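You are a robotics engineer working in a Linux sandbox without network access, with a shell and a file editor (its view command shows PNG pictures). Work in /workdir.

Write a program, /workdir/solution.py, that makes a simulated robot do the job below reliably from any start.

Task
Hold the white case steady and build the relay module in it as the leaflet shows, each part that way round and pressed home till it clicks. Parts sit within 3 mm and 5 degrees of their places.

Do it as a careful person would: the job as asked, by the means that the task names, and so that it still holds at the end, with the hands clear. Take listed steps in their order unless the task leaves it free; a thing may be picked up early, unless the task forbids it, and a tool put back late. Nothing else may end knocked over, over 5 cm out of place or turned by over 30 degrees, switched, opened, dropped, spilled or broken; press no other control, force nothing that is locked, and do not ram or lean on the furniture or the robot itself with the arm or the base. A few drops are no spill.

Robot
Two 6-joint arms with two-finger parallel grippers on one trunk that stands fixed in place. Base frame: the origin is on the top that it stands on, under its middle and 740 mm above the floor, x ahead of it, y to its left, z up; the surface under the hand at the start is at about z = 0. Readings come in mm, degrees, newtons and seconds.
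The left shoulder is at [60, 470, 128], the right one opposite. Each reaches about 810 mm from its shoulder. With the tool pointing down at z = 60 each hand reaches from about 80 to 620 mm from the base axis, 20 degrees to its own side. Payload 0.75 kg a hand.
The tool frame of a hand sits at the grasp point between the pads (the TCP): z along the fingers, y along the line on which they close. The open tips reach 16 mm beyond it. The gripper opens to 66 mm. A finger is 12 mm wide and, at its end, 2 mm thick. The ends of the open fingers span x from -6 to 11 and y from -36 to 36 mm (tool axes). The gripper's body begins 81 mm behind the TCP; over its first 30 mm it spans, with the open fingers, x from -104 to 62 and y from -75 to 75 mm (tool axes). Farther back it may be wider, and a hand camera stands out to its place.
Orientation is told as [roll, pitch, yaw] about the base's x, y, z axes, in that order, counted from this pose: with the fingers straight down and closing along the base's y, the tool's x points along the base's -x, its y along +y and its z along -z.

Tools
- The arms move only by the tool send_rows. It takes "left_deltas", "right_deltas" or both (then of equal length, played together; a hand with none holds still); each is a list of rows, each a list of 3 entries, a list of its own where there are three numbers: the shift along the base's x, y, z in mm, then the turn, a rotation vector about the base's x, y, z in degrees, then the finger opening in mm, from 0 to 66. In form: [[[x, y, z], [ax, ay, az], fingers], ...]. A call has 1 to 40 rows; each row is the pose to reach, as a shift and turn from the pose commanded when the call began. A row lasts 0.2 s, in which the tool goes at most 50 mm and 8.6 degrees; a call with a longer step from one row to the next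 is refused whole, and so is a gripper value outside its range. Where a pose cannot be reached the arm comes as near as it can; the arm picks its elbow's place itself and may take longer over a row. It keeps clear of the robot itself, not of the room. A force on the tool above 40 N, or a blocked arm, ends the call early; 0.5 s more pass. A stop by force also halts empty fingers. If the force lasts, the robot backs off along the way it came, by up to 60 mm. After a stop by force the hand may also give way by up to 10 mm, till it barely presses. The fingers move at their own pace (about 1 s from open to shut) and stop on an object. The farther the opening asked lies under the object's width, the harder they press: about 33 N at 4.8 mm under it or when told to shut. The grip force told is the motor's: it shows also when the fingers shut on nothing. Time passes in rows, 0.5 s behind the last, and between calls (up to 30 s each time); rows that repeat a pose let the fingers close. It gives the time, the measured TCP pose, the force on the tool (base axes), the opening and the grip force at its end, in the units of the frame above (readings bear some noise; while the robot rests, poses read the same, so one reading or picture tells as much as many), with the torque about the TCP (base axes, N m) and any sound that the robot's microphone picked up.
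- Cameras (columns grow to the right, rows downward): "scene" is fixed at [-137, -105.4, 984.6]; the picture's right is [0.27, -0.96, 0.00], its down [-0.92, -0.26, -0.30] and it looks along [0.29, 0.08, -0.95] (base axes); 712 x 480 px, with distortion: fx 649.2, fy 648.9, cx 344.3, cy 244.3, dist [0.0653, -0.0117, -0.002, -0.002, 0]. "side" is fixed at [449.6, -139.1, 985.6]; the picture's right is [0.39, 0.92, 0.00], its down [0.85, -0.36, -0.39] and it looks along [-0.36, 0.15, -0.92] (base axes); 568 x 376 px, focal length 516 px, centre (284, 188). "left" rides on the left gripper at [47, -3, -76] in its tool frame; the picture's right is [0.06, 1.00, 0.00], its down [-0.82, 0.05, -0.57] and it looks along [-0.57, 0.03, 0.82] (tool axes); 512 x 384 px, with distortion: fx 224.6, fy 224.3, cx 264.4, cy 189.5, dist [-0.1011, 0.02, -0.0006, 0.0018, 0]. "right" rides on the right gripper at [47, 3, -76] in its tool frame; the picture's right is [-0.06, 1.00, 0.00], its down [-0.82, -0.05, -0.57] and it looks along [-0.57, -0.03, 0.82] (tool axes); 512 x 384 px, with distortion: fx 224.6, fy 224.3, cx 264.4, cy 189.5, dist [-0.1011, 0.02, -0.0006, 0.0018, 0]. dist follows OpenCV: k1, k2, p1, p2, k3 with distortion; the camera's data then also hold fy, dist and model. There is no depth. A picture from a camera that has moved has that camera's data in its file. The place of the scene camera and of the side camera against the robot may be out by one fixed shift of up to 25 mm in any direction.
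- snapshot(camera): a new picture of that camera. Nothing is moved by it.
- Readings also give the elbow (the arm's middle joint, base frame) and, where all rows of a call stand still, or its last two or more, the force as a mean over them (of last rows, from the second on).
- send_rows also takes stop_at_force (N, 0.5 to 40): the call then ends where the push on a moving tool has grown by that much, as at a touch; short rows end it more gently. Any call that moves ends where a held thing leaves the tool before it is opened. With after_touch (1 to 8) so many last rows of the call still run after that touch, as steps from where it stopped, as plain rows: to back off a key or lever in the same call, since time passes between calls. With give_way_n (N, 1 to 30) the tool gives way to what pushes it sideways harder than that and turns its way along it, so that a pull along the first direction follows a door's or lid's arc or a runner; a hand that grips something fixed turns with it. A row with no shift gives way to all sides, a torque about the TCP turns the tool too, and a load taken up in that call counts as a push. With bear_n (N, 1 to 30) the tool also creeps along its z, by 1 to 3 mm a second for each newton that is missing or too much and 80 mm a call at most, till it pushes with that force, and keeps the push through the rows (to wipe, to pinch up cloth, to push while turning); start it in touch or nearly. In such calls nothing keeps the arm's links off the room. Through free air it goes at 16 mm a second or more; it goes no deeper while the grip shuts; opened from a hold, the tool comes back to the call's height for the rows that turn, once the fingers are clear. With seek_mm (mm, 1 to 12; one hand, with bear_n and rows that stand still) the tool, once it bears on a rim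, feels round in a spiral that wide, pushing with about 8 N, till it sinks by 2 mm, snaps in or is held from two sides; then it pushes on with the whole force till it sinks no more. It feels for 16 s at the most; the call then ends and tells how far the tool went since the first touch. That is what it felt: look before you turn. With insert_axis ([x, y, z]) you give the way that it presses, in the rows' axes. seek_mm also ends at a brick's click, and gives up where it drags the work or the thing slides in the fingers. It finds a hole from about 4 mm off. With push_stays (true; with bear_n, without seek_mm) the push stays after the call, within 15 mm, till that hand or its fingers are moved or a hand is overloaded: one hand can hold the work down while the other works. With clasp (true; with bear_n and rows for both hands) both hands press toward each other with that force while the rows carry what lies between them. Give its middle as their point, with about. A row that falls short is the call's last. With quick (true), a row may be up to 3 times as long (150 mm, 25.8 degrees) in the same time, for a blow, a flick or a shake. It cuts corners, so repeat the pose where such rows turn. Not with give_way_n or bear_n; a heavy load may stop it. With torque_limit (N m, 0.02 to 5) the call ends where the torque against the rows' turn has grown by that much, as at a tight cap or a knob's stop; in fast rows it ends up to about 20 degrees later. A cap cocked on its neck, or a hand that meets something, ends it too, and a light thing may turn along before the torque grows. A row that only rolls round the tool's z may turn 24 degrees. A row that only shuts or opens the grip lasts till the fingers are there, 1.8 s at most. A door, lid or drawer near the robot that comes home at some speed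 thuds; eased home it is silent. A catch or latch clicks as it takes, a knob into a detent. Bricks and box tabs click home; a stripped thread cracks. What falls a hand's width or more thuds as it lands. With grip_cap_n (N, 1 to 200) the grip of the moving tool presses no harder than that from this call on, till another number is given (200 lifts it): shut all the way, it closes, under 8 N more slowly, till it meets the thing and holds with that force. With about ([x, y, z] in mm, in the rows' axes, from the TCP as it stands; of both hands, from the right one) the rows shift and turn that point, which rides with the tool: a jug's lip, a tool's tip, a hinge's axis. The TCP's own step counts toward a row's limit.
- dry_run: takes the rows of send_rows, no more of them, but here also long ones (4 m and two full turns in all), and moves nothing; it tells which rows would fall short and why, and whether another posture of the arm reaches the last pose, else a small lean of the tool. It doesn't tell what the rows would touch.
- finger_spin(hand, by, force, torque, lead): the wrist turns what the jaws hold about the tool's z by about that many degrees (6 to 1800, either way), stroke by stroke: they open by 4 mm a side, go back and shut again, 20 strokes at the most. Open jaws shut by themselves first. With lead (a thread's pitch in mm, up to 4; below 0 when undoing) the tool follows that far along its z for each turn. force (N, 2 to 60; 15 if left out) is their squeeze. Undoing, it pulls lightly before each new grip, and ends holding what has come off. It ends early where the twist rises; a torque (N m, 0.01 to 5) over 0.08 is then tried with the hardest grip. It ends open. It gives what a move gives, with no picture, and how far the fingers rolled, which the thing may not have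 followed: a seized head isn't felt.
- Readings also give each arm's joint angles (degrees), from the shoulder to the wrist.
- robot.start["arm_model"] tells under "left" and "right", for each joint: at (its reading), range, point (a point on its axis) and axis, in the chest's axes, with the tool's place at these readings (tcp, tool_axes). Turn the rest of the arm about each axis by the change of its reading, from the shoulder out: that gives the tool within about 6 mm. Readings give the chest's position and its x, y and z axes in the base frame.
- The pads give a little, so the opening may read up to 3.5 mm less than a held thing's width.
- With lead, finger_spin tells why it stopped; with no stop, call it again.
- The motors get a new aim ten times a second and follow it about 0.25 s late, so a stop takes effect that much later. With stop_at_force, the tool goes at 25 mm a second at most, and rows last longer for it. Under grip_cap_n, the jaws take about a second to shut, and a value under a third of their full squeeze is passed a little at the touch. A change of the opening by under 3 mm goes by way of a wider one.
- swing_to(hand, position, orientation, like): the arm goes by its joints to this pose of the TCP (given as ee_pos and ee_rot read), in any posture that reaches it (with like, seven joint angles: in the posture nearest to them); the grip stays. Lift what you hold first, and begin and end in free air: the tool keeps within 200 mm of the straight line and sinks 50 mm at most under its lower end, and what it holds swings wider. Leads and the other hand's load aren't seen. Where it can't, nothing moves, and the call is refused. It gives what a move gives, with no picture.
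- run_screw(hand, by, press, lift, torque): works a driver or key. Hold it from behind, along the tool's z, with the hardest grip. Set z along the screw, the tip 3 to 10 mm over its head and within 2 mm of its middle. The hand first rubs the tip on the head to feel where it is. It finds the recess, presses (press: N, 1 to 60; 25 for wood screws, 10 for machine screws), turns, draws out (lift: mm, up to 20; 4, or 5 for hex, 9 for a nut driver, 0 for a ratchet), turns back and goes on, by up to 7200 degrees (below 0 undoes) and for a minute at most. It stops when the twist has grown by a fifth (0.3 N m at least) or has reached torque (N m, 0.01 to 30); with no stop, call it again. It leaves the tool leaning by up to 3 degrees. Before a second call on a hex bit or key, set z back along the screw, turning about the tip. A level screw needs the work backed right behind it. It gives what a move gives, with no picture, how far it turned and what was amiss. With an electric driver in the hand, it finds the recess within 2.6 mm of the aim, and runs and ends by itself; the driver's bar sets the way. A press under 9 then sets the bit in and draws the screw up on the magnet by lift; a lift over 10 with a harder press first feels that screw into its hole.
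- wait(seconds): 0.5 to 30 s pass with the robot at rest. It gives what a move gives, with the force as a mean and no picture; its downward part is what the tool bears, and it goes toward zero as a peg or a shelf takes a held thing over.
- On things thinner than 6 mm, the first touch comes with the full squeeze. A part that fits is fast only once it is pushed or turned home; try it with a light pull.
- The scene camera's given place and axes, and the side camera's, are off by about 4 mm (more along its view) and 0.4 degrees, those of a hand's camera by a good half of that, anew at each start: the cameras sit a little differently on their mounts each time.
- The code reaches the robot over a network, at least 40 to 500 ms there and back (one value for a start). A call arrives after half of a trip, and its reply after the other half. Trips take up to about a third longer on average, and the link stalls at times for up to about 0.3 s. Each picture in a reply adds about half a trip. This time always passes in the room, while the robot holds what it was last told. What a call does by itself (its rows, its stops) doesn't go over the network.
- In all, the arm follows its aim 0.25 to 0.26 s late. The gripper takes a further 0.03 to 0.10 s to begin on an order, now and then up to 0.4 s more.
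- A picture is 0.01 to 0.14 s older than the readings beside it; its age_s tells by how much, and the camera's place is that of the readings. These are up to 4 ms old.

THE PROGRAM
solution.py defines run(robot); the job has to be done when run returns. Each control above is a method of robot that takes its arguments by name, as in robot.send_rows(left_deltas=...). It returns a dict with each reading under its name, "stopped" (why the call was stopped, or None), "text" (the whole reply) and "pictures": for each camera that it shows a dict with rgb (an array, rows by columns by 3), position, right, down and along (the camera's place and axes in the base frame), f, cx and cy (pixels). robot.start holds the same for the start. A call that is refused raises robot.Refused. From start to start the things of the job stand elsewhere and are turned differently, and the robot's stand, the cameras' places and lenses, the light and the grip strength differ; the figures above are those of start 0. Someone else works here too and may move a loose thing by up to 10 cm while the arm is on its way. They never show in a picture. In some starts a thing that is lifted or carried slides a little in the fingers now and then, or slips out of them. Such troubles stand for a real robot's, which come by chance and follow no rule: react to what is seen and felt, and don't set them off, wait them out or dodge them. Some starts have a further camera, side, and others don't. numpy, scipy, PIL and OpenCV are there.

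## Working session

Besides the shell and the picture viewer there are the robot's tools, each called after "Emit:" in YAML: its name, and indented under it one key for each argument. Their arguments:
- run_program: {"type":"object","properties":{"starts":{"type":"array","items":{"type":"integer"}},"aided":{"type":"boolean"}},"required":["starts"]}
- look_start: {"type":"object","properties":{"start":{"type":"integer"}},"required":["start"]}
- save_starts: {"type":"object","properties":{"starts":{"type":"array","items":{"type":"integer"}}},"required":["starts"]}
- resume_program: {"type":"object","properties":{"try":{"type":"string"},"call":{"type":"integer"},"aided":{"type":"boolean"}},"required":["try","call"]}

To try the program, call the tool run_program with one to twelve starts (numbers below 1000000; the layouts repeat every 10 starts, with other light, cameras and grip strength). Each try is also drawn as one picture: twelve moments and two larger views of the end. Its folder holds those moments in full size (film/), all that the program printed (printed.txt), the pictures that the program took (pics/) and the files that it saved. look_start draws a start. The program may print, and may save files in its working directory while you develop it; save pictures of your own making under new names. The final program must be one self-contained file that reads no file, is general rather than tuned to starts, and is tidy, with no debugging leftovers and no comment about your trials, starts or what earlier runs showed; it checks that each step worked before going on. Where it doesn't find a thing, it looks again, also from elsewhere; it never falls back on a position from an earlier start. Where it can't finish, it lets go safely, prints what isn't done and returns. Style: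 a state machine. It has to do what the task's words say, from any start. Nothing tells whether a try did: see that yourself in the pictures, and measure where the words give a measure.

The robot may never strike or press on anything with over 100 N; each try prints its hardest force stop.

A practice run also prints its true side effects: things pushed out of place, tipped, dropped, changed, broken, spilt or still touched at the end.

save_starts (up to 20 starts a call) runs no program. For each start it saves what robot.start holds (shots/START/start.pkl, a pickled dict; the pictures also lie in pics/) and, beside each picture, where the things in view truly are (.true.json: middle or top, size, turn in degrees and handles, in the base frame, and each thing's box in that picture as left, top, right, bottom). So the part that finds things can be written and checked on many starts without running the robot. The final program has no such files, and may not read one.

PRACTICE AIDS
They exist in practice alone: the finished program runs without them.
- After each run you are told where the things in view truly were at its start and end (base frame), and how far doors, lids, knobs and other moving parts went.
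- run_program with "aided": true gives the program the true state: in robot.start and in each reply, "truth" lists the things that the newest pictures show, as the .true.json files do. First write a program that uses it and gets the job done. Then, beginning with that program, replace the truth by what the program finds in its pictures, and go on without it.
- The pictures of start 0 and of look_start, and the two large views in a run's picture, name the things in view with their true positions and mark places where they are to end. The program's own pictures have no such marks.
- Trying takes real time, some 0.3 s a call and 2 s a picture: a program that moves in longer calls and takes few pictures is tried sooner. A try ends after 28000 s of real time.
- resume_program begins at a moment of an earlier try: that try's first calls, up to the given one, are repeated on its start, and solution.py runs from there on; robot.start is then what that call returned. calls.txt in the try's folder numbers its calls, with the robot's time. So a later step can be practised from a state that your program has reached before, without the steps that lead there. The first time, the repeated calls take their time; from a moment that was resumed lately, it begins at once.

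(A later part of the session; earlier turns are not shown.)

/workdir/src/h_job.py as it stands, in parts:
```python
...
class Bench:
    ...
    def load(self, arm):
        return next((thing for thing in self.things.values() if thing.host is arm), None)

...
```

```bash
cd /workdir; cat dev/exp_head.py; cat dev/mkexp.sh; cat dev/e11.py; cat dev/sh.py; ls runs | tail -30; ls runs/036_start34 | head -30; diff src/i_plan.py old/src_5/i_plan.py | head -150
```

```text
import pickle,time,json,glob,traceback,io,os
np.set_printoptions(precision=1,suppress=True,linewidth=200)
class Rec:
    def __init__(s,r):s.r=r;s.start=r.start;s.log=[];s.Refused=r.Refused;s.notes=[];s.base=0;s.t0=time.time()
    def __getattr__(s,n):
        def f(**k):
            r=getattr(s.r,n)(**k);s.log.append((n,k,{**r,'pictures':{c:{**p,'rgb':cv2.imencode('.png',p['rgb'])[1]} for c,p in r.get('pictures',{}).items()}}))
            if s.said() not in([],['taken']):print('  !',len(s.log),s.said())
            return r
        return f
    def said(s):return [x[:260] for x in s.log[-1][2]['text'].split('\n') if not x.startswith(('left_','right_','t:','chest','left j','right j','stops so','hardest'))]
    def save(s):
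        pickle.dump((s.start,s.log),open('log.pkl','wb'));pickle.dump(s.notes,open('notes.pkl','wb'))
def truth_pose(t):return upright(t['centre'][0],t['centre'][1],t['foot_top_z'][0],t['yaw'])
REC=None
def _named():
    N={('shape',k):v for k,v in SHAPES.items()};N.update({('step',s.name):s for s in STEPS});N.update({('grip',k):v for k,v in GRIPS.items()});N.update({('grip',f'pin{k}x'):v for k,v in enumerate(PINS)})
    N.update({('state',s.name):s for s in State});N.update({('class',k):v for k,v in globals().items() if isinstance(v,type) and v.__module__==Shape.__module__});N['robot',0]=REC;return N
class Pk(pickle.Pickler):
    def persistent_id(s,o):return s.ids.get(id(o))
class Unpk(pickle.Unpickler):
    def persistent_load(s,p):return _named()[tuple(p.split('|')) if p[-1]!='0' or p.startswith('step') else (p.split('|')[0],0)]
def checkpoint(job,tag):
    n=len(REC.log)+REC.base;keep=job.link.reply,job.trouble;job.link.reply=None
    if job.trouble:job.trouble=(type(job.trouble).__name__,getattr(job.trouble,'thing',None))
    p=Pk(open(f'ck_{n}.pkl','wb'),4);p.ids={id(v):f'{k[0]}|{k[1]}' for k,v in _named().items()}
    if not os.path.exists(f'ck_{n}.done'):p.dump(job)
    job.link.reply,job.trouble=keep;print('CK',n,f'({len(REC.log)})',tag,f'{time.time()-REC.t0:.0f}s')
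def restore(run,n):
    job=Unpk(open(glob.glob(f'/workdir/runs/{run}*/ck_{n}.pkl')[0],'rb')).load();REC.base=n;job.link.reply=REC.start
    if job.trouble:k,t=job.trouble;job.trouble=globals()[k](t or 'earlier')
    for k,v in vars(Job(REC)).items():vars(job).setdefault(k,v)
    if isinstance(job.done,list):
        job.done={n:next(t for t in job.things.values() if t.host is job.case and np.allclose(t.place,s.home)) for n,s in zip(job.done,STEPS)};job.step=STEPS[min(len(job.done),13)]
    for t in job.things.values():vars(t).setdefault('astray',False);vars(t).setdefault('floor',12. if t.kind=='board' else 0.)
    return job
_measure=Bench.measure
def measure(job,view,thing,level,guess=None):
    g=thing.pose(view.eye.arm) if guess is None else guess
    f=_measure(job,view,thing,level,guess);e=f.edges
    if VERBOSE>(guess is not None):print('   see',len(REC.log),thing.name,f'sup {f.support:.2f} n {f.count}',to_twist(inverse(g@shift(*thing.shape.middle))@f.seen@shift(*thing.shape.middle)).round(1),f'tilt {tilt_of(f.seen):.1f} z {f.seen[2,3]:.1f}')
    call=max([i for i,x in enumerate(REC.log) if x[0]=='snapshot' and x[1]['camera']==view.eye.source],default=-1)
    if e is not None:REC.notes.append(dict(call=call,name=thing.name,kind=thing.kind,pose=f.pose,guess=inverse(view.pose)@g,held=isinstance(thing.host,Arm),cam=view.given,mount=view.eye.arm and view.eye.arm.mount,given_mount=view.eye.arm and view.eye.arm.given_mount,support=f.support,a=view.project(apply(f.pose,e.points-e.halves*.5)).astype('f2'),b=view.project(apply(f.pose,e.points+e.halves*.5)).astype('f2'),w=e.weight.astype('f2')))
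    return f
Bench.measure=measure
_rate=Bench.rate
def rate(job,view,thing,guess):
    f=_rate(job,view,thing,guess)
    if VERBOSE:print(f'   rate {len(REC.log)} {view.eye.source} {thing.name} q {f.quality:.2f} sup {f.support:.2f} at',f.seen[:3,3].round(0),f'{yaw_of(f.seen):.0f} tilt {tilt_of(f.seen):.1f}')
    return f
Bench.rate=rate
_offset=Worker.offset
def offset(job,step,part):
    o=_offset(job,step,part)
    if VERBOSE:a=part.host;print(f'  offset {len(REC.log)} {o[0]:.1f}',o[1],o[2],'F',a.force,'case',job.case.pose(a)[:3,3],f'{yaw_of(job.case.pose(a)):.1f}',job.holder.force if job.hold else '')
    return o
Worker.offset=offset
def desc(G):
    return f"y{yaw_of(G@FINGERS_DOWN):.0f}p{np.degrees(np.arcsin(G[:3,2]@(turn(z=yaw_of(G@FINGERS_DOWN))[:3,0])))*-1:.0f}" if G is not None else '-'
def _wrap(name):
    f=getattr(Job,name)
    def g(job):
        if name!='on_survey':checkpoint(job,name[3:].upper()+' '+(job.step.name if job.step else ''))
        if STOP(job):return State.END
        out=f(job)
        if name=='on_choose' and job.plan.take:P=job.plan;print(f'  plan {P.score:.0f} take {P.take.score:.0f} {P.take.thing.name} {desc(P.take.grasp)} hold {P.hold.score:.0f} {desc(P.hold.grasp)} x {P.hold.grip.middle}')
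        if name in('on_find','on_finish','on_make_room'):report(job)
        return out
    setattr(Job,name,g)
for _n in [n for n in vars(Job) if n.startswith('on_')]:_wrap(_n)
STOP=lambda job:False
VERBOSE=1
def from_truth(job,T):
    n=0
    for t in T:
        k=t['name'].split()[-1]
        if k in('case','board','hood','leaflet'):job.things[k].place=truth_pose(t)
        if k=='display':job.tray.place=truth_pose(t)@shift(-67,30,-5)
        if k=='plug':job.plugs[n].place=truth_pose(t);n+=1
    job.things['rails'].place=job.things['board'].place@shift(z=-12)
def report(job):
    print(' chart',job.chart.errors[:12],job.chart.errors[24:],[(t.name,*[round(float(x)) for x in(*t.place[:2,3],yaw_of(t.place))]) for t in job.known() if t.host is None and t.kind!='rails'])
class Tee:
    def __init__(s):s.f=open('trace.txt','w');s.o=sys.stdout
    def write(s,x):
        s.f.write(x);s.f.flush();s.line=getattr(s,'line','')+x
        if s.line.endswith('\n'):
            if not s.line.startswith((' ','CK')) or 'pop' in s.line or 'stopped' in s.line:s.o.write(s.line)
            s.line=''
    def flush(s):pass
def main(r):Job(r).run()
def run(robot):
    global REC
    REC=r=Rec(robot);sys.stdout=Tee()
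    try:main(r)
    except Exception:print(traceback.format_exc(limit=-4).replace('\n','\n.'))
    finally:print(f'real {time.time()-r.t0:.0f}s cpu {time.process_time():.0f}s');sys.stdout=sys.stdout.o;r.save()
cd /workdir; (echo "import sys"; cat src/a_geom.py src/b_solid.py dev/dims.py; echo "D.update($(cat dev/dims.json))"; cat dev/models.py dev/c_models.py src/[d-z]_*.py dev/exp_head.py "$@") > ${OUT:-solution.py}
STEPS=STEPS[:1]+STEPS[10:]
PIN=np.array([0,0,22.])
Planner.holds=lambda self,step:self.ear_holds(OTHER[step.hand],self.case.pose())
def both(job,tag):
    L,R=job.arms['left'],job.arms['right'];o=[]
    for a in(R,):
        f=job.case.pose(a)
        o.append(f'{a.hand} #{len(REC.log)} case {f[:3,3]} {yaw_of(f):.1f} tilt {tilt_of(f):.1f}')
    print('>'+tag,' | '.join(o),'L',L.pose[:3,3],f'{yaw_of(L.pose@FINGERS_DOWN):.1f}',L.gap,L.force,'R',R.force,'gap %.1f'%job.offset(job.step,job.part)[0],*job.offset(job.step,job.part)[1:],job.link.clicks,job.link.pops)
def on_hold(self):
    if self.plan.hold is not self.hold:
        self.clear_hands();self.hold_case(self.plan.hold)
    return State.PICK
def on_brace(self):
    holder=self.holder;self.stand=holder.joints
    holder.aim_at(holder.aim_to_bear(self.stand,PIN,(holder.pose@PAD)[:3,3]),speed=5,rest=2,free=False)
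    print('>pinned',holder.joints-self.stand,holder.force,'elbow',reachable('right',self.aligned(self.step,self.part,0))[2].round())
    return State.ALIGN
def press_sideways(self,step,part,has_clicked):
    arm,holder=part.host,self.holder;axis=self.push_axis(step);pad=(holder.pose@PAD)[:3,3];both(self,'start');first=self.case.pose(arm)
    arm.slide(self.aligned(step,part,5.0),speed=3,free=False)
    for force in (2,3.5,5,6.5,8,10):
        self.keep_in_sight(step,part);both(self,f'before F{force}')
        gap,across,turned=self.offset(step,part)
        if has_clicked() or norm(across)>4 or norm(step_between(first,self.case.pose(arm)))>12:break
        push=force*axis;lever=part.pose()[:3,3]-pad;lever=lever*min(1,280/norm(np.cross(lever,push)))*[1,1,0]
        bear=holder.aim_to_bear(self.stand+0,PIN,pad)
        aim=tcp_at(holder.hand,self.stand-holder.offsets+holder.droop-holder.bend(self.stand,PIN,pad)-holder.bend(self.stand,push,pad+lever))
        self.link.ramp({arm:arm.aim_to_push(self.aligned(step,part,max(gap-2,0)),push+1.0*DOWN),holder:aim})
    self.link.ramp({arm:arm.aim_for(arm.pose),holder:holder.aim_to_bear(holder.joints,PIN*0,pad)})
    self.keep_in_sight(step,part);both(self,'relaxed')
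Worker.press_sideways=press_sideways
def best_plan(self,step,parts):
    takes=[take for part in parts for take in self.takes(step,part)]
    if self.hold and self.hold.hand!=step.hand:
        plan=paired(takes,[self.hold])
        if plan.score>0.6*self.hold.score:return plan
    return paired(takes,self.holds(step)) if takes else Plan()
Planner.best_plan=best_plan
Job.on_hold=on_hold;Job.on_brace=on_brace;_wrap('on_hold');_wrap('on_brace')
TRIES_A_STEP=2
"""python sh.py run call... : overlays of the fits made in those pictures"""
from ld import *
import os
def sh(run,calls,sc=1.5,cols=3,crop=None,lines=True,out='a',gamma=.75):
    d=sorted(glob.glob(f'/workdir/runs/{run}*'))[0];s,l=load(d);N=pickle.load(open(d+'/notes.pkl','rb'));ims=[]
    for c in calls:
        o=cv2.resize((255*(bgr(pic(l,c-1))/255)**gamma).astype(np.uint8),None,fx=sc,fy=sc,interpolation=cv2.INTER_CUBIC)
        for n in N:
            if n.get('call')==c-1 and lines:
                for p,q,w in zip(n['a'].astype(float),n['b'].astype(float),n['w']):cv2.line(o,tuple(np.round(((p+.5)*sc-.5)*16).astype(int)),tuple(np.round(((q+.5)*sc-.5)*16).astype(int)),(0,255,255) if w>.45 else (0,0,255),1,cv2.LINE_AA,4)
        if crop:o=o[int(crop[1]*sc):int(crop[3]*sc),int(crop[0]*sc):int(crop[2]*sc)]
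        ims.append(o)
    cv2.imwrite(f'/workdir/v/{out}.png',mont(ims,cols,1,calls))
if __name__=='__main__':
    kw=dict(a.split('=') for a in sys.argv[2:] if '=' in a)
    sh(sys.argv[1],[int(a) for a in sys.argv[2:] if '=' not in a],**{k:eval(v) for k,v in kw.items()})
022_start16
023_start16
024_start16
025_start16
026_start16
027_start22
027_start26
027_start28
028_start16
029_start16
029_start17
029_start8
030_start22
031_start22
032_start22
033_start22
034_start22
035_start16
035_start22
035_start8
036_start30
036_start31
036_start32
036_start33
036_start34
036_start35
036_start36
036_start37
036_start38
036_start39
calls.txt
ck_102.pkl
ck_113.pkl
ck_116.pkl
ck_120.pkl
ck_131.pkl
ck_141.pkl
ck_144.pkl
ck_148.pkl
ck_159.pkl
ck_166.pkl
ck_169.pkl
ck_173.pkl
ck_184.pkl
ck_194.pkl
ck_197.pkl
ck_201.pkl
ck_210.pkl
ck_218.pkl
ck_22.pkl
ck_221.pkl
ck_225.pkl
ck_236.pkl
ck_243.pkl
ck_246.pkl
ck_250.pkl
ck_263.pkl
ck_278.pkl
ck_294.pkl
ck_296.pkl
6,7c6
< PLUG_PUSHES = (7, 12, 16, 21)
< PIN_PRESS, PIN_SHARE = 24.0, 0.4
---
> PUSH_LEAD = 25.0
47c46
<     best, takes = Plan(), best_first(takes)[:24]
---
>     best, takes = Plan(), best_first(takes)
67,80c66,69
<     def __init__(self, robot):
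<         super().__init__(robot)
<         self.spurned = []
< 
<     def weigh(self, hand, grip, thing, choices, shared=None, force=None):
<         """Scores choices of (grasp, cost, poses that it needs) by their least gap; fingers need less than the rest.
< 
<         The first so many poses are shared with the other arm; a force is made in the first one.
<         """
<         solved = [(*choice, postures) for choice in choices if len(postures := postures_for(hand, choice[2])) == len(choice[2])]
<         if not solved:
<             return []
<         grasps, costs, poses, postures = map(np.array, zip(*solved))
<         room, finger = Room(hand, HAND_BALLS, self.boxes([thing])), np.r_[TIP_BALLS, ROOT_BALLS]
---
>     def weigh(self, hand, grip, thing, choices, shared=None, lead=None, boxes=()):
>         """Scores choices of (grasp, cost, poses that it needs) by their least gap; fingers need less than the rest."""
>         room = Room(hand, HAND_BALLS, [*self.boxes([thing]), *boxes])
>         finger = np.r_[TIP_BALLS, ROOT_BALLS]
82,87c71
<         balls, weights = placed(poses, fingers), np.where(fingers[:, 2] > -20, 8, 3)
<         gaps = np.minimum(box_gaps(balls, room.boxes), ball_gaps(balls, room.balls) - 3) * weights
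<         slack = np.minimum(np.abs(postures[..., 4]) - 8, np.minimum(postures - JOINT_LOW, JOINT_HIGH - postures).min(axis=2) - 3)
<         clear = room.clearance(postures.reshape(-1, 6)).reshape(slack.shape)
<         scores = np.min([gaps.min(axis=2), 2.5 * slack, clear], axis=(0, 2)).clip(0, ROOMY)
<         scores *= 1 - costs - 0.012 * np.maximum(60 - postures[:, 0, 2], 0)
---
>         weights = np.where(fingers[:, 2] > -20, 8, 3)
89,95c73,85
<         for score, grasp, joints in zip(scores, grasps, postures):
<             if score > 0:
<                 aims = [] if force is None else [joints[0] + bend(hand, joints[0], force)]
<                 taken = arm_balls(hand, [*joints[:shared], *aims], hand_balls(grip.opening)).reshape(-1, 4)
<                 taken = taken[np.linalg.norm(taken[:, :2] - self.case.pose()[:2, 3], axis=1) < 280]
<                 score *= 0.4 ** sum(np.allclose(grasp, other) for other in self.spurned)
<                 options.append(Option(score, hand, grip, grasp, thing, taken))
---
>         for grasp, cost, poses in choices:
>             postures = postures_for(hand, poses)
>             if len(postures) < len(poses):
>                 continue
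>             postures, balls = np.array(postures), placed(np.array(poses), fingers)
>             gaps = np.minimum(box_gaps(balls, room.boxes), ball_gaps(balls, room.balls) - 3) * weights
>             slack = min(np.abs(postures[:, 4]).min() - 8, np.minimum(postures - JOINT_LOW, JOINT_HIGH - postures).min() - 3)
>             ease = min(gaps.min(), 2.5 * slack, ROOMY)
>             ease = ease > 0 and min(ease, room.clearance(postures).min())
>             if ease > 0:
>                 aims = [] if lead is None else postures_for(hand, [shift(*lead) @ poses[0]])
>                 taken = arm_balls(hand, [*postures[:shared], *aims], hand_balls(grip.opening)).reshape(-1, 4)
>                 options.append(Option(ease * (1 - cost), hand, grip, grasp, thing, taken))
99c89
<         """Ways to bring a part home."""
---
>         """Ways to bring a part home; a plug is fetched before the other hand comes in."""
106,107c96,98
<         force = PLUG_PUSHES[-2] * case[:3, :3] @ step.axis if step.is_sideways else None
<         return self.weigh(step.hand, grip, part, choices, force=force)
---
>         if step.is_sideways:
>             return self.weigh(step.hand, grip, part, choices, 3, PUSH_LEAD * case[:3, :3] @ step.axis)
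>         return self.weigh(step.hand, grip, part, choices)
114,127c105,115
<     def pins(self, step):
<         """Ways to press the case on the table by its hood, about in line with a plug's push."""
<         hood, options = self.things['hood'], []
<         place, force = self.case.pose() @ shift(z=HOOD_Z), self.pin_force(step, PLUG_PUSHES[-2])
<         for grip in PINS:
<             lever = abs(grip.middle[0] - step.home[0, 3])
<             if lever < 65 and grip.middle[1] * step.axis[1] > 0:
<                 choices = [(grasp, cost + 0.004 * lever, [place @ grasp, above(place @ grasp, STANDOFF)])
<                            for grasp, cost in grip.grasps()]
<                 options += self.weigh(OTHER[step.hand], grip, hood, choices, 1, force)
<         return best_first(options)
< 
<     def pin_force(self, step, push):
<         return PIN_PRESS * DOWN - PIN_SHARE * push * self.case.pose()[:3, :3] @ step.axis
---
>     def braces(self, step):
>         """Ways to take a plug's push at the far wall: in line with it, or beside the plug that sits there."""
>         case, plug, choices = self.case.pose(), SHAPES['plug'], []
>         plugs = [(case @ other.home, plug.low, plug.high) for other in STEPS if other.axis is TO_BACK]
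>         for aside in (0, -12, 12) if step.axis is TO_BACK else (-18, 18, -25, 25):
>             for yaw, (rank, pitch) in itertools.product(BRACE.yaws, enumerate(BRACE.pitches)):
>                 brace = brace_pose(step, aside, yaw, pitch)
>                 pose = case @ brace
>                 choices.append((brace, 0.02 * rank + 0.01 * abs(aside), [pose, pose @ shift(z=-20), viewpoint(pose)]))
>         return self.weigh(OTHER[step.hand], BRACE, self.case, choices, 2, -PUSH_LEAD * case[:3, :3] @ step.axis,
>                           plugs if step.axis is TO_FRONT else ())
130c118
<         return self.pins(step) if step.is_sideways else self.ear_holds(OTHER[step.hand], self.case.pose())
---
>         return self.braces(step) if step.is_sideways else self.ear_holds(OTHER[step.hand], self.case.pose())
135c123
<         if self.hold and self.hold.thing is self.case and self.hold.hand != step.hand and not step.is_sideways:
---
>         if self.hold and self.hold.hand != step.hand and not step.is_sideways:
```

View /workdir/start0/pics/000_scene.png

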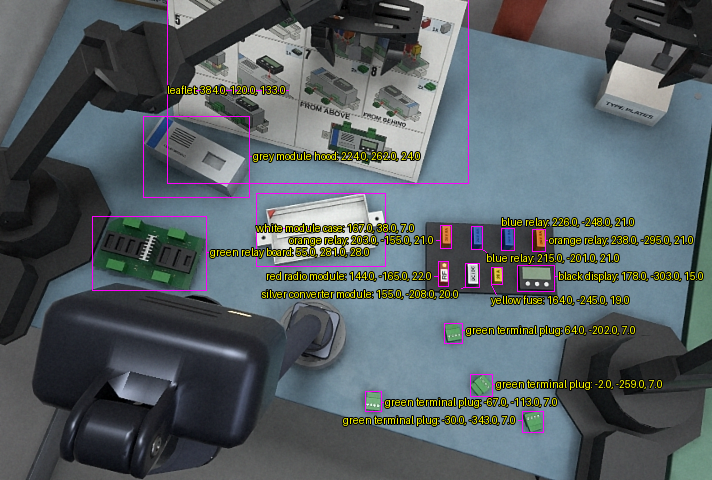

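```bash
cd /workdir; grep -n "BRACE\|brace" old/src_5/*.py | head -30; sed -n '/^def brace_pose/,/^$/p' old/src_5/g_things.py; sed -n '/def brace_case/,/def slide_case/p;/def press_sideways/,/def check_seat/p' old/src_5/j_work.py; grep -n "plug" dev/models.py dev/c_models.py dev/dims.py | head -20
```

```text
old/src_5/g_things.py:72:BRACE = Grip(0, 0, (0, 0), 3.0, tuple(range(-180, 180, 20)), (-44, -52, -34, -24, 24, 34, 44, -14, 14))
old/src_5/g_things.py:102:def brace_pose(step, aside, yaw, pitch):
old/src_5/g_things.py:106:    skin[:, 2] += BRACE.tips_z - skin[:, 2].min()
old/src_5/i_plan.py:105:    def braces(self, step):
old/src_5/i_plan.py:110:            for yaw, (rank, pitch) in itertools.product(BRACE.yaws, enumerate(BRACE.pitches)):
old/src_5/i_plan.py:111:                brace = brace_pose(step, aside, yaw, pitch)
old/src_5/i_plan.py:112:                pose = case @ brace
old/src_5/i_plan.py:113:                choices.append((brace, 0.02 * rank + 0.01 * abs(aside), [pose, pose @ shift(z=-20), viewpoint(pose)]))
old/src_5/i_plan.py:114:        return self.weigh(OTHER[step.hand], BRACE, self.case, choices, 2, -PUSH_LEAD * case[:3, :3] @ step.axis,
old/src_5/i_plan.py:118:        return self.braces(step) if step.is_sideways else self.ear_holds(OTHER[step.hand], self.case.pose())
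old/src_5/j_work.py:56:    def brace_case(self, step, brace):
old/src_5/j_work.py:58:        arm, beside = self.arms[brace.hand], shift(*step.axis * 3) @ brace.grasp
old/src_5/j_work.py:61:        self.hold = brace
old/src_5/j_work.py:65:        arm.slide(self.case.pose(arm) @ shift(*-step.axis) @ brace.grasp, speed=3, free=False)
old/src_5/j_work.py:69:        if hold and hold.grip is BRACE:
old/src_5/k_job.py:5:State = Enum('State', 'SURVEY FIND CHOOSE MAKE_ROOM RELAY SET_DOWN HOLD PICK BRACE ALIGN PRESS RELEASE RECOVER FINISH END')
old/src_5/k_job.py:147:                self.brace_case(step, self.plan.hold)
old/src_5/k_job.py:155:        return State.BRACE if step.is_sideways else State.ALIGN
old/src_5/k_job.py:157:    def on_brace(self):
old/src_5/k_job.py:159:        self.brace_case(self.step, self.plan.hold)
old/src_5/k_job.py:198:        if self.hold and (self.hold.grip is BRACE or not self.hold.grip.is_met_by(self.holder.gap)):
def brace_pose(step, aside, yaw, pitch):
    """The tool's pose in the case's frame, with the shut fingers against the wall that faces a push."""
    tool = pointing((0, 0, 0), yaw, pitch)
    skin = apply(tool, SHUT_FINGERS) - apply(tool, [3, 0, 14])
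    skin[:, 2] += BRACE.tips_z - skin[:, 2].min()
    low = skin[skin[:, 2] < 14]
    touch = low[(low @ step.axis).argmin()]
    spot = shift(*step.axis * 46) @ shift(step.home[0, 3] + aside, 0, touch[2])
    return spot @ shift(*apply(tool, SHUT_FINGERS[0]) * -1 + skin[0] - touch) @ tool

    def brace_case(self, step, brace):
        """Sets the shut fingers against the wall of the case."""
        arm, beside = self.arms[brace.hand], shift(*step.axis * 3) @ brace.grasp
        self.sight(arm, self.case, self.case.pose() @ beside)
        arm.grip(0)
        self.hold = brace
        for goal, tolerance in ((beside @ shift(z=-20), 2.5), (beside, 1.2)):
            arm.slide(self.case.pose(arm) @ goal, speed=8)
            self.home_in(arm, goal, tolerance)
        arm.slide(self.case.pose(arm) @ shift(*-step.axis) @ brace.grasp, speed=3, free=False)

    def free_case(self):
        hold, self.hold = self.hold, None
        if hold and hold.grip is BRACE:
            arm = self.arms[hold.hand]
            arm.slide(arm.pose @ shift(z=-20), speed=8)
            arm.slide(viewpoint(arm.pose @ shift(z=20)))
        elif hold:
            self.let_go(self.arms[hold.hand], hold.grip)

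    def slide_case(self, place):
    def press_sideways(self, step, part, has_clicked):
        """Pushes a plug in while the other hand pushes back as hard."""
        arm, holder = part.host, self.holder
        stand, tip = holder.joints, apply(holder.pose, [3, 0, 14])
        line = unit(self.push_axis(step) + unit((tip - part.pose()[:3, 3]) * [1, 1, 0]))
        if self.offset(step, part)[0] > 6:
            arm.slide(self.aligned(step, part, 5.0), speed=3, free=False)
        for force in (2, 3.5, 5, 6.5, 8):
            self.keep_in_sight(step, part)
            gap, across, turned = self.offset(step, part)
            if has_clicked() or norm(across) > 4 or norm(turned) > 6 or norm(apply(holder.pose, [3, 0, 14]) - tip) > 12:
                break
            self.link.ramp({arm: arm.aim_to_push(self.aligned(step, part, max(gap - 2, 0)), force * line),
                            holder: holder.aim_to_bear(stand, force * (line - 0.4 * DOWN), tip)})
        self.link.ramp({arm: arm.aim_for(arm.pose), holder: holder.aim_for(holder.pose)})

    def check_seat(self, arm, step, part):
dev/models.py:53:    if name=='plug':
dev/models.py:54:        return [box(-d.pl_w,d.pl_w,d.pl_b,d.pl_m,0,d.pl_h,'plug'),box(-d.pl_nw,d.pl_nw,d.pl_m,d.pl_n,d.pl_z0,d.pl_z1,'plug')]+[dot(k*d.pl_sp,d.pl_sy,d.pl_sr,d.pl_h,'screw') for k in(-1.5,-.5,.5,1.5)]+[box(k*d.pl_sp-d.pl_hw,k*d.pl_sp+d.pl_hw,d.pl_b-.05,d.pl_b,d.pl_h0,d.pl_h1,'hole') for k in(-1.5,-.5,.5,1.5)]
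dev/models.py:62:        L+=[('plug',upright(x,s*d.pg_y,d.pg_z,90+90*s)) for s in(-1,1) for x in(-36,36)]
dev/c_models.py:1:SHAPES={k:Shape(pieces(k,D),5 if k in('board','case','hood','tray') else 3.5) for k in 'case board hood tray orange blue converter radio fuse display plug leaflet'.split()}
```

```bash
cd /workdir; for r in 028_start16 029_start16 029_start17 029_start8 030_start22; do echo == $r; f=runs/$r/trace.txt; [ -f $f ] || f=runs/$r/printed.txt; grep -n "PRESS.*plug\|snap\|pop\|offset\|^>" $f | sed -n '/plug/,$p' | cut -c1-200 | head -40; done
```

```text
== 028_start16
== 029_start16
== 029_start17
== 029_start8
== 030_start22
```

```bash
cd /workdir; for r in runs/02[0-9]* runs/03[0-5]*; do f=$r/trace.txt; [ -f $f ] || f=$r/printed.txt; echo "$r $(wc -l < $f) $(grep -c plug $f) $(grep -c snap $f)"; done; python - <<'E'
import json
D=json.load(open('dev/dims.json'));print({k:round(v,1) for k,v in D.items() if k.startswith(('pl','pg','h','c'))})
E
sed -n 1,70p dev/models.py
```

```text
runs/020_start16 121 0 3
runs/021_start16 28 0 0
runs/022_start16 137 78 2
runs/023_start16 9 0 1
runs/024_start16 15 0 0
runs/025_start16 27 7 1
runs/026_start16 10 4 1
runs/027_start22 514 128 12
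runs/027_start26 414 66 5
runs/027_start28 427 55 10
runs/028_start16 5 0 0
runs/029_start16 2 0 0
runs/029_start17 2 0 0
runs/029_start8 2 0 0
runs/030_start22 12 0 0
runs/031_start22 35 6 0
runs/032_start22 43 6 1
runs/033_start22 10 0 0
runs/034_start22 352 178 1
runs/035_start16 236 109 1
runs/035_start22 153 79 0
runs/035_start8 318 141 2
{'cham': 12.0, 'c_x': 27, 'c_w': 5.5, 'c_l': 13.0, 'hs_x': 5.9, 'hs_w': 7.0, 'hs_y': 20.0, 'hs_z': 31.7, 'hs_c': 2.1, 'h_x0': -36, 'h_x1': 36, 'h_w': 12.9, 'h_y0': 28.6, 'h_y1': 42.5, 'h_z': 20.5, 'hp_w': 10.2, 'hp_z0': 11.4, 'hp_z1': 18.0, 'hp_y': 34.0, 'case_x': 80.0, 'case_y': 46.0, 'hole_x': 91.0, 'hole_r': 2.9, 'hood_x': 76.5, 'hood_y': 28.0, 'hood_z': 48.0, 'con_w': 7.9, 'con_l': 15.9, 'con_h': 28.5, 'con_f': 7.0, 'con_fw': 5.5, 'con_fl': 13.0, 'con_lw': 6, 'con_ll': 14, 'pl_w': 11.0, 'pl_h': 12.8, 'pl_b': -12.9, 'pl_m': 4.8, 'pl_n': 12.9, 'pl_nw': 9.6, 'pl_z0': 3.0, 'pl_z1': 9.8, 'pl_sy': -6.3, 'pl_sp': 5.1, 'pl_sr': 1.9, 'pl_hw': 1.6, 'pl_h0': 3.5, 'pl_h1': 8.0}
def pocket_block(x0,x1,hy,z0,z1,zf,pockets,colour,floor=None):
    out=[];x=x0
    for cx,w,l in pockets:
        out+=[box(x,cx-w,-hy,hy,z0,z1,colour),box(cx-w,cx+w,l,hy,z0,z1,colour),box(cx-w,cx+w,-hy,-l,z0,z1,colour),box(cx-w,cx+w,-l,l,0.1,zf,floor or colour)];x=cx+w
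    return out+[box(x,x1,-hy,hy,z0,z1,colour)]
def pieces(name,D):
    class d:pass
    d.__dict__;d=type('d',(),D)
    if name=='board':
        X,Y,c,t=d.pcb_x,d.pcb_y,d.cham,d.pcb_t
        P=[prism([(-X,-Y),(X,-Y),(X,Y),(-X+c,Y),(-X,Y-c)],0,t,'pcb')]
        P+=pocket_block(d.sl0,d.sl1,d.sl_y,t,d.s_z,d.p_z,[(d.rp0+k*d.rpp,d.rp_w,d.rp_l) for k in range(4)],'socket')
        P+=pocket_block(d.sr0,d.sr1,d.sr_y,t,d.s_z,d.p_z,[(d.c_x,d.c_w,d.c_l),(d.r_x,d.r_w,d.r_l),(d.f_x,d.f_w,d.f_l)],'socket')
        P+=[box(d.hs_x-d.hs_c,d.hs_x+d.hs_c,-d.hs_y,d.hs_y,t,d.hs_z,'fins')]
        for y in np.linspace(-d.hs_y+d.fin/2,d.hs_y-d.fin/2,8):P+=[box(d.hs_x-d.hs_w,d.hs_x+d.hs_w,y-d.fin/2,y+d.fin/2,t,d.hs_z,'fins')]
        for x in (d.h_x0,d.h_x1):
            for s in (-1,1):
                P+=[box(x-d.h_w,x+d.h_w,s*d.h_y0,s*d.hp_y,t,d.h_z,'header'),
                    box(x-d.h_w,x+d.h_w,s*d.hp_y,s*d.h_y1,d.hp_z1,d.h_z,'header'),box(x-d.h_w,x+d.h_w,s*d.hp_y,s*d.h_y1,t,d.hp_z0,'header'),
                    box(x-d.h_w,x-d.hp_w,s*d.hp_y,s*d.h_y1,d.hp_z0,d.hp_z1,'header'),box(x+d.h_w,x+d.hp_w,s*d.hp_y,s*d.h_y1,d.hp_z0,d.hp_z1,'header')]
        return P
    if name=='case':
        X,Y,x,y=d.case_x,d.case_y,d.in_x,d.in_y
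        P=[box(-x,x,-y,y,0,d.floor,'white'),box(-d.rib_x,d.rib_x,-d.rib_y,d.rib_y,d.floor,d.rib_z,'white')]
        for s in(-1,1):
            P+=[box(-X,X,s*y,s*Y,0,14,'white'),box(s*x,s*X,-y,y,0,14,'white'),box(s*X,s*d.ear_x,-d.ear_y,d.ear_y,0,14,'white'),dot(s*d.hole_x,0,d.hole_r,14,'hole'),box(-d.led_x,d.led_x,s*d.led_y0,s*d.led_y1,d.floor,d.rib_z,'white')]
        return P+[prism([(-x,y),(-x,y-d.key),(-x+d.key,y)],d.floor,14,'key')]
    if name=='hood':
        X,Y,Z=d.hood_x,d.hood_y,d.hood_z
        P=pocket_block(-X,X,Y,0,Z,d.wz,[((d.w0+d.w1)/2,(d.w1-d.w0)/2,d.wy)],'hood')
        return P+[patch(d.b0,d.b1,-Y+.1,Y-.1,Z,'band')]+[patch(d.v0,d.v1,d.vy+k*d.vp-d.vw,d.vy+k*d.vp+d.vw,Z,'ink') for k in range(6)]
    if name[:3]=='tip':return pieces('fingers',{**D,'gap':float(name[3:])})[::2]
    if name=='roots':return pieces('fingers',D)[1::2]
    if name=='fingers':
        P=[]
        for s in(-1,1):
            g=d.gap/2+d.f_y0
            R=lambda r:[(x,s*(g+y),z) for x,y,z in r]
            P+=[loft(R([(d.fa_x,0,d.fa_z),(d.fb_x,0,d.fb_z),(d.fb_x,d.f_t,d.fb_z),(d.fa_x,d.f_t,d.fa_z)]),R([(d.fd_x,d.fd_y,-52),(d.fc_x,d.fc_y,-52),(-15,d.fe_y,-52),(d.fe_x,d.fe_y,-52)]),'finger')]
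            P+=[loft(*[R([(x,y,z) for x,z in[(-25,-50),(18,-40),(27,-48),(29,-60),(20,-80),(-25,-80)]]) for y in(6,45)],'finger')]
        return P
    if name=='leaflet':return [loft([(-210,-96,0),(210,-96,0),(210,45,265),(-210,45,265)],[(-210,-94,0),(210,-94,0),(210,47,265),(-210,47,265)],'white')]
    if name=='tray':return [box(-d.tray_x,d.tray_x,-d.tray_y,d.tray_y,0,d.tray_z,'tray')]
    def part(k,c):
        g=lambda n:D[k+'_'+n]
        return [box(-g('w'),g('w'),-g('l'),g('l'),g('f'),g('h'),c),box(-g('fw'),g('fw'),-g('fl'),g('fl'),0,g('f'),'black')]
    if name in('orange','blue'):return part('rel',name)
    if name=='fuse':return part('fus','yellow')
    if name=='converter':return part('con','silver')+[patch(-d.con_lw,d.con_lw,-d.con_ll,d.con_ll,d.con_h,'label')]
    if name=='radio':return part('rad','red')+[patch(-d.rad_lw,d.rad_lw,d.rad_l0,d.rad_l1,d.rad_h,'label'),dot(0,d.rad_d,d.rad_r,d.rad_h+.5,'gold')]
    if name=='display':
        return [box(-d.dis_x,d.dis_x,-d.dis_y,d.dis_y,d.dis_f,d.dis_h,'black'),box(-d.dis_fx,d.dis_fx,-d.dis_fy,d.dis_fy,0,d.dis_f,'black'),patch(-d.sc_x,d.sc_x,d.sc_y0,d.sc_y1,d.dis_h,'screen')]+[dot(k*d.bt_x,d.bt_y,d.bt_r,d.dis_h+.5,'label') for k in(-1,0,1)]
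    if name=='plug':
        return [box(-d.pl_w,d.pl_w,d.pl_b,d.pl_m,0,d.pl_h,'plug'),box(-d.pl_nw,d.pl_nw,d.pl_m,d.pl_n,d.pl_z0,d.pl_z1,'plug')]+[dot(k*d.pl_sp,d.pl_sy,d.pl_sr,d.pl_h,'screw') for k in(-1.5,-.5,.5,1.5)]+[box(k*d.pl_sp-d.pl_hw,k*d.pl_sp+d.pl_hw,d.pl_b-.05,d.pl_b,d.pl_h0,d.pl_h1,'hole') for k in(-1.5,-.5,.5,1.5)]
def layout(name,D):
    d=type('d',(),D)
    if name=='kit':
        return [('tray',shift())]+[(c,shift(d.t_r0+k*d.t_rp,d.t_ry,d.t_z)) for k,c in enumerate(('orange','blue','blue','orange'))]+[(n,shift(x,d.t_my,d.t_z)) for n,x in(('radio',d.t_rad),('converter',d.t_con),('fuse',d.t_fus),('display',d.t_dis))]
    if name[:4]=='unit':
        seq=[('orange',-63),('blue',-46),('blue',-29),('orange',-12),('converter',27),('fuse',63),('radio',46)]
        L=[('case',shift()),('board',shift(z=d.b_z))]+[(n,shift(x,0,d.so_z)) for n,x in seq]+[('hood',shift(z=d.ho_z)),('display',shift(d.di_x,d.di_y,d.di_z))]
        L+=[('plug',upright(x,s*d.pg_y,d.pg_z,90+90*s)) for s in(-1,1) for x in(-36,36)]
        return L[:int(name[4:])+1]
    return [(name,shift())]
```

```bash
cd /workdir; for r in 022_start16 023_start16 025_start16 026_start16 032_start22; do f=runs/$r/trace.txt; [ -f $f ] || f=runs/$r/printed.txt; echo "== $r"; grep -v "see \|rate \|CK" $f | cut -c1-230 | tail -22; done
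```

```text
== 022_start16
  ! 8 ['heard: snap']
  press 18 0.006591025474522283 [-0.7 -2.2  0. ] [-0.3 -0.  -0.3] [ 1.2 -9.3 11.5] [-0.5  4.9  0.6]
  pressed 0.006591025474522283 [-0.7 -2.2  0. ] [-0.3 -0.  -0.3] [ 1.2 -9.3 11.5] [-0.5  4.9  0.6]
 chart [-0.4  0.4 -0.2 -0.5  3.7 -1.8  0.6  0.   0.6  0.8 -0.9 -2.7] [-8.2  9.7 -1.5] [('case', 180, 30, -67), ('tray', 233, -238, -87), ('leaflet', 439, -12, -97)]
plan display 19.6 y0p-6 y0p-50
  offset 17.7 [-0.   0.3  0. ] [-0.2 -0.1 -0.1]
  offset 10.5 [-0.2 -0.2  0. ] [-0.2 -0.1  0. ]
  ! 44 ['heard: snap']
  press 8 0.8369826513514695 [0.5 0.3 0. ] [ 0.3 -0.   0.1] [2.1 3.6 2.2] [0.1 1.3 4.4]
  pressed 0.8369826513514695 [0.5 0.3 0. ] [ 0.3 -0.   0.1] [2.1 3.6 2.2] [0.1 1.3 4.4]
after 1.3553088659327628 [0.7 0.2 0. ] [ 0.3 -0.2 -0.1]
 chart [-0.7  0.   0.6  0.2  3.  -2.2  0.9 -0.   0.5  0.7 -0.9 -2.1] [-10.2   9.4  -0.7] [('case', 178, 31, -67), ('tray', 232, -238, -87), ('leaflet', 437, -11, -97)]
 chart [-1.1 -0.1  0.8  0.1  3.  -2.3  0.6  0.3  0.1  1.  -1.1 -3. ] [-5.  11.5 -2.2] [('case', 182, 32, -67), ('tray', 235, -235, -87), ('leaflet', 440, -8, -97), ('plug 1', 38, -226, -55), ('plug 2', 84, -125, -94), ('plug 3', -
plan front plug 1 13.170093896483735 y90p-0 -
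  offset 14.6 [  3.6   0.  -10.1] [-0.2 -1.2  0.2]
  offset 11.0 [0.2 0.  0.1] [ 0.2 -0.1  0. ]
  press 8 7.1958160549697965 [-0.5  0.  -1.6] [-0.3 -0.3  0.2] [ -3.9 -16.7  -0.9] [0.4 1.4 4.3]
  press 18 -37.69350749200048 [21.1  0.  -1.8] [ 4.1 -2.6  0.3] [-14.  -16.3   0.1] [11.1  5.1  5.1]
  ! 86 ['heard: pop', 'stopped in row 7 (left hand): the held thing left the tool; the commanded pose is now the measured one']
  press 26 -75.88142266023338 [42.9  0.   0.8] [ 7.5 -3.6 -2.7] [1.8 8.  1.6] [-1.3 -1.7  1.2]
  pressed -264.71499639183867 [123.8   0.   25. ] [20.8 -9.6 -7.4] [ -8.3 -13.8  -0.8] [0.1 0.8 0.9]
after -264.71499639183867 [123.8   0.   25. ] [20.8 -9.6 -7.4]
== 023_start16
hold 12 [-0.5  1.  -0.1  0.4  0.2  0.5] [ 0.  -5.7 16.7]
hold 22 [-1.6  3.8 -2.1  1.2  1.5  0.9] [  0.9 -11.5  27.7]
hold 30 [-2.5  6.  -4.1  2.2  1.6  0.9] [  5.  -20.4  29.4]
  ! 9 ['heard: pop']
  ! 10 ['heard: snap']
7.635055660131954 [-1.1  0.  -0.1] [-0.2 -0.   0.4]
push 1 7.19923789602953 [-0.6  0.  -0. ] [-0.5 -0.2  0.6] case [-0.5 -0.1  0.1  0.1  0.1 -0. ] holder [-2.8  6.3 -4.2  2.6  1.5  0.7] [ -8.2 -13.1   3.6] [  5.1 -18.   31.1]
== 025_start16
7.709775478866661 y100p34
  offset 17.7 [  5.2   0.  -13.1] [-0.6 -1.5 -0.2]
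  offset 9.8 [-1.8  0.   1.1] [-0.2 -0.  -0.3]
  offset 11.1 [-0.2  0.  -0.3] [-0.2  0.  -0.5]
   truth lined [('case', 185.0, 28.0, 7.0, -67.0, 0), ('hood', 185.0, 28.0, 34.0, -67.0, 0), ('plug', 89.0, -126.0, 7.0, -95.0, 90), ('plug', 117.0, 40.0, 23.0, -68.0, 91), ('plug', 7.0, -300.0, 7.0, 81.0, 90), ('plug', -43.0, -24
8.012375975875685 [ 1.1  0.  -1.3] [-0.5 -0.5  0.2]
   truth 1 [('case', 185.0, 29.0, 7.0, -67.0, 0), ('hood', 185.0, 29.0, 34.0, -67.0, 0), ('plug', 89.0, -126.0, 7.0, -95.0, 90), ('plug', 122.0, 40.0, 22.0, -67.0, 90), ('plug', 7.0, -300.0, 7.0, 81.0, 90), ('plug', -43.0, -245.0,
push 1 7.143657609221165 [ 1.   0.  -1.3] [-0.8 -0.8  0.3] case [-0.2 -0.  -0.1  0.1  0.1  0.1] holder [ 0.1 -0.2 -0.1 -0.1 -0.1  0.2] [ -7.1 -16.5  -1.3] [ 7.5 -1.  -3. ]
   truth 2 [('case', 185.0, 28.0, 7.0, -67.0, 0), ('hood', 185.0, 28.0, 34.0, -67.0, 0), ('plug', 89.0, -126.0, 7.0, -95.0, 90), ('plug', 123.0, 41.0, 22.0, -67.0, 91), ('plug', 7.0, -300.0, 7.0, 81.0, 90), ('plug', -43.0, -245.0,
push 2 4.978090667504958 [ 0.4  0.  -1.5] [-0.5 -0.9 -0. ] case [ 0.2 -0.1 -0.   0.1  0.1  0.4] holder [-0.1 -1.2  0.5 -0.3  0.   0.4] [-9.8 -9.7 -0.5] [13.1 -1.4 -2.4]
  ! 28 ['heard: snap']
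   truth 3 [('case', 185.0, 27.0, 7.0, -66.0, 0), ('hood', 185.0, 27.0, 34.0, -67.0, 0), ('plug', 89.0, -126.0, 7.0, -95.0, 90), ('plug', 127.0, 41.0, 22.0, -67.0, 91), ('plug', 7.0, -300.0, 7.0, 81.0, 90), ('plug', -43.0, -245.0,
push 3 0.940778578484327 [ 0.4  0.  -1.3] [ 0.1 -1.  -0.4] case [ 1.2 -0.7 -0.1  0.1  0.   0.9] holder [-0.8 -2.4  1.1 -0.5  0.1  0.6] [-11.5  -6.9   0.4] [13.6  1.  -2.9]
== 026_start16
7.3483379940065845 [-1.   0.  -0.8] [-0.  -0.1  0.1]
   truth 1 [('case', 187.0, 29.0, 7.0, -68.0), ('hood', 187.0, 29.0, 34.0, -68.0), ('plug', 123.0, 43.0, 22.0, -68.0)]
push 1 7.278720827910476 [-0.9  0.  -1. ] [-0.3 -0.4  0.1] case [0.1 0.9 0.  0.1 0.1 0.3] holder [ 0.5 -0.   0.1 -0.   0.   0.2] 23.6
   truth 2 [('case', 187.0, 29.0, 7.0, -68.0), ('hood', 187.0, 29.0, 34.0, -68.0), ('plug', 123.0, 43.0, 22.0, -68.0)]
push 2 7.117738411402954 [-0.7  0.  -0.9] [-0.4 -0.7  0.2] case [ 0.5  0.9 -0.2  0.1  0.2  0.3] holder [ 0.5 -0.4 -0.  -0.1 -0.   0. ] 23.6
   truth 3 [('case', 188.0, 29.0, 7.0, -68.0), ('hood', 188.0, 29.0, 34.0, -68.0), ('plug', 124.0, 42.0, 22.0, -68.0)]
push 3 6.750136870339631 [-0.4  0.  -0.7] [-0.4 -0.9  0.1] case [ 0.2  1.3 -0.3  0.2  0.2  0.5] holder [ 0.7 -0.5 -0.1 -0.  -0.1  0.1] 23.6
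  ! 8 ['heard: snap']
   truth 4 [('case', 192.0, 31.0, 7.0, -63.0), ('hood', 192.0, 31.0, 34.0, -63.0), ('plug', 132.0, 42.0, 22.0, -68.0)]
push 4 0.23067117645827295 [ 0.3  0.  -2. ] [ 0.7 -0.7 -1.3] case [ 2.   2.9  1.  -0.  -0.3  1.9] holder [-1.7 -2.  -0.2  0.2 -0.6 -1.4] 24.8
== 032_start22
  offset 29 15.1 [1.6 0.  0.9] [-0.1 -0.   0.2]
  offset 33 10.6 [-0.4  0.  -0.1] [ 0.4  0.2 -0. ]
  offset 35 11.0 [-0.3  0.   0.2] [ 0.1  0.1 -0. ]
>start left #34 sup 0.63 case [171.3  24.3  -0.7] -55.8 tilt 0.3 tip [38.5 51.4  3.2] F [-3.1  8.9 14.1] | right #35 sup 0.73 case [173.7  24.6   0.5] -55.9 tilt 1.2 tip [ 35.7 -60.4  21.3] F [ 0.5 -3.  -3.3] gap (np.float64(10.97
  offset 38 8.3 [-0.5  0.  -0.8] [-0.4 -0.1 -0. ]
>slid left #37 sup 0.62 case [171.4  24.1  -0.7] -55.8 tilt 0.1 tip [38.6 51.5  3.3] F [-2.9  8.3 14.7] | right #38 sup 0.74 case [173.3  23.9   0.5] -55.7 tilt 1.1 tip [ 35.5 -57.7  20.3] F [ -2.1 -10.6  -1. ] gap (np.float64(8.2
  offset 38 8.3 [-0.5  0.  -0.8] [-0.4 -0.1 -0. ]
  offset 41 7.0 [-0.3  0.  -0.9] [-0.2 -0.4 -0.6]
>F1.5 left #40 sup 0.65 case [173.3  24.   -0.5] -54.7 tilt 0.2 tip [41.1 51.4  3.4] F [-1.1  5.6 12.3] | right #41 sup 0.74 case [175.4  23.5   0.5] -55.0 tilt 1.3 tip [ 35.6 -56.5  20.2] F [-2.9 -3.2  0.2] gap (np.float64(7.0259
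  offset 41 7.0 [-0.3  0.  -0.9] [-0.2 -0.4 -0.6]
  offset 44 5.8 [-0.2  0.  -1.2] [ 1.1 -1.  -1.1]
>F3 left #43 sup 0.65 case [177.7  24.3  -0.6] -53.2 tilt 0.3 tip [43.3 51.2  3.4] F [ 2.7  7.2 12.5] | right #44 sup 0.73 case [179.7  23.9   0.8] -53.4 tilt 0.7 tip [ 35.6 -55.3  19.9] F [-5.3 -6.7  1. ] gap (np.float64(5.783554
  offset 44 5.8 [-0.2  0.  -1.2] [ 1.1 -1.  -1.1]
  offset 47 4.6 [-0.   0.  -1.1] [ 0.6 -1.6 -1.2]
>F4.5 left #46 sup 0.65 case [183.7  22.6  -0.6] -51.1 tilt 0.4 tip [42.3 51.3  3.5] F [ 5.4  8.8 13.9] | right #47 sup 0.73 case [185.8  22.4   1. ] -51.4 tilt 0.7 tip [ 35.7 -54.1  20. ] F [-10.5 -15.8  -0.4] gap (np.float64(4.6
  offset 47 4.6 [-0.   0.  -1.1] [ 0.6 -1.6 -1.2]
  ! 48 ['heard: snap']
  offset 50 -2.1 [ 3.3  0.  -2.7] [ 2.2 -1.2  0.4]
>F6 left #49 sup 0.66 case [189.5  20.6  -0.4] -49.4 tilt 0.5 tip [40.3 51.2  3.4] F [ 8.8 10.8 14.6] | right #50 sup 0.52 case [188.5  20.3   0.9] -51.0 tilt 1.2 tip [ 39.1 -47.6  18.3] F [-13.3 -11.6   1.1] gap (np.float64(-2.10
  offset 53 0.9 [ 0.3  0.  -1.1] [-0.1 -1.5  0.5]
>relaxed left #52 sup 0.66 case [187.4  20.2  -1.1] -51.3 tilt 0.1 tip [38.9 51.3  3.4] F [ 4.2  7.3 12.5] | right #53 sup 0.72 case [189.4  20.2   0.5] -51.5 tilt 1.1 tip [ 36.2 -50.4  20. ] F [-2.5  0.6 -1.3] gap (np.float64(0.9
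real 129s cpu 9s
```

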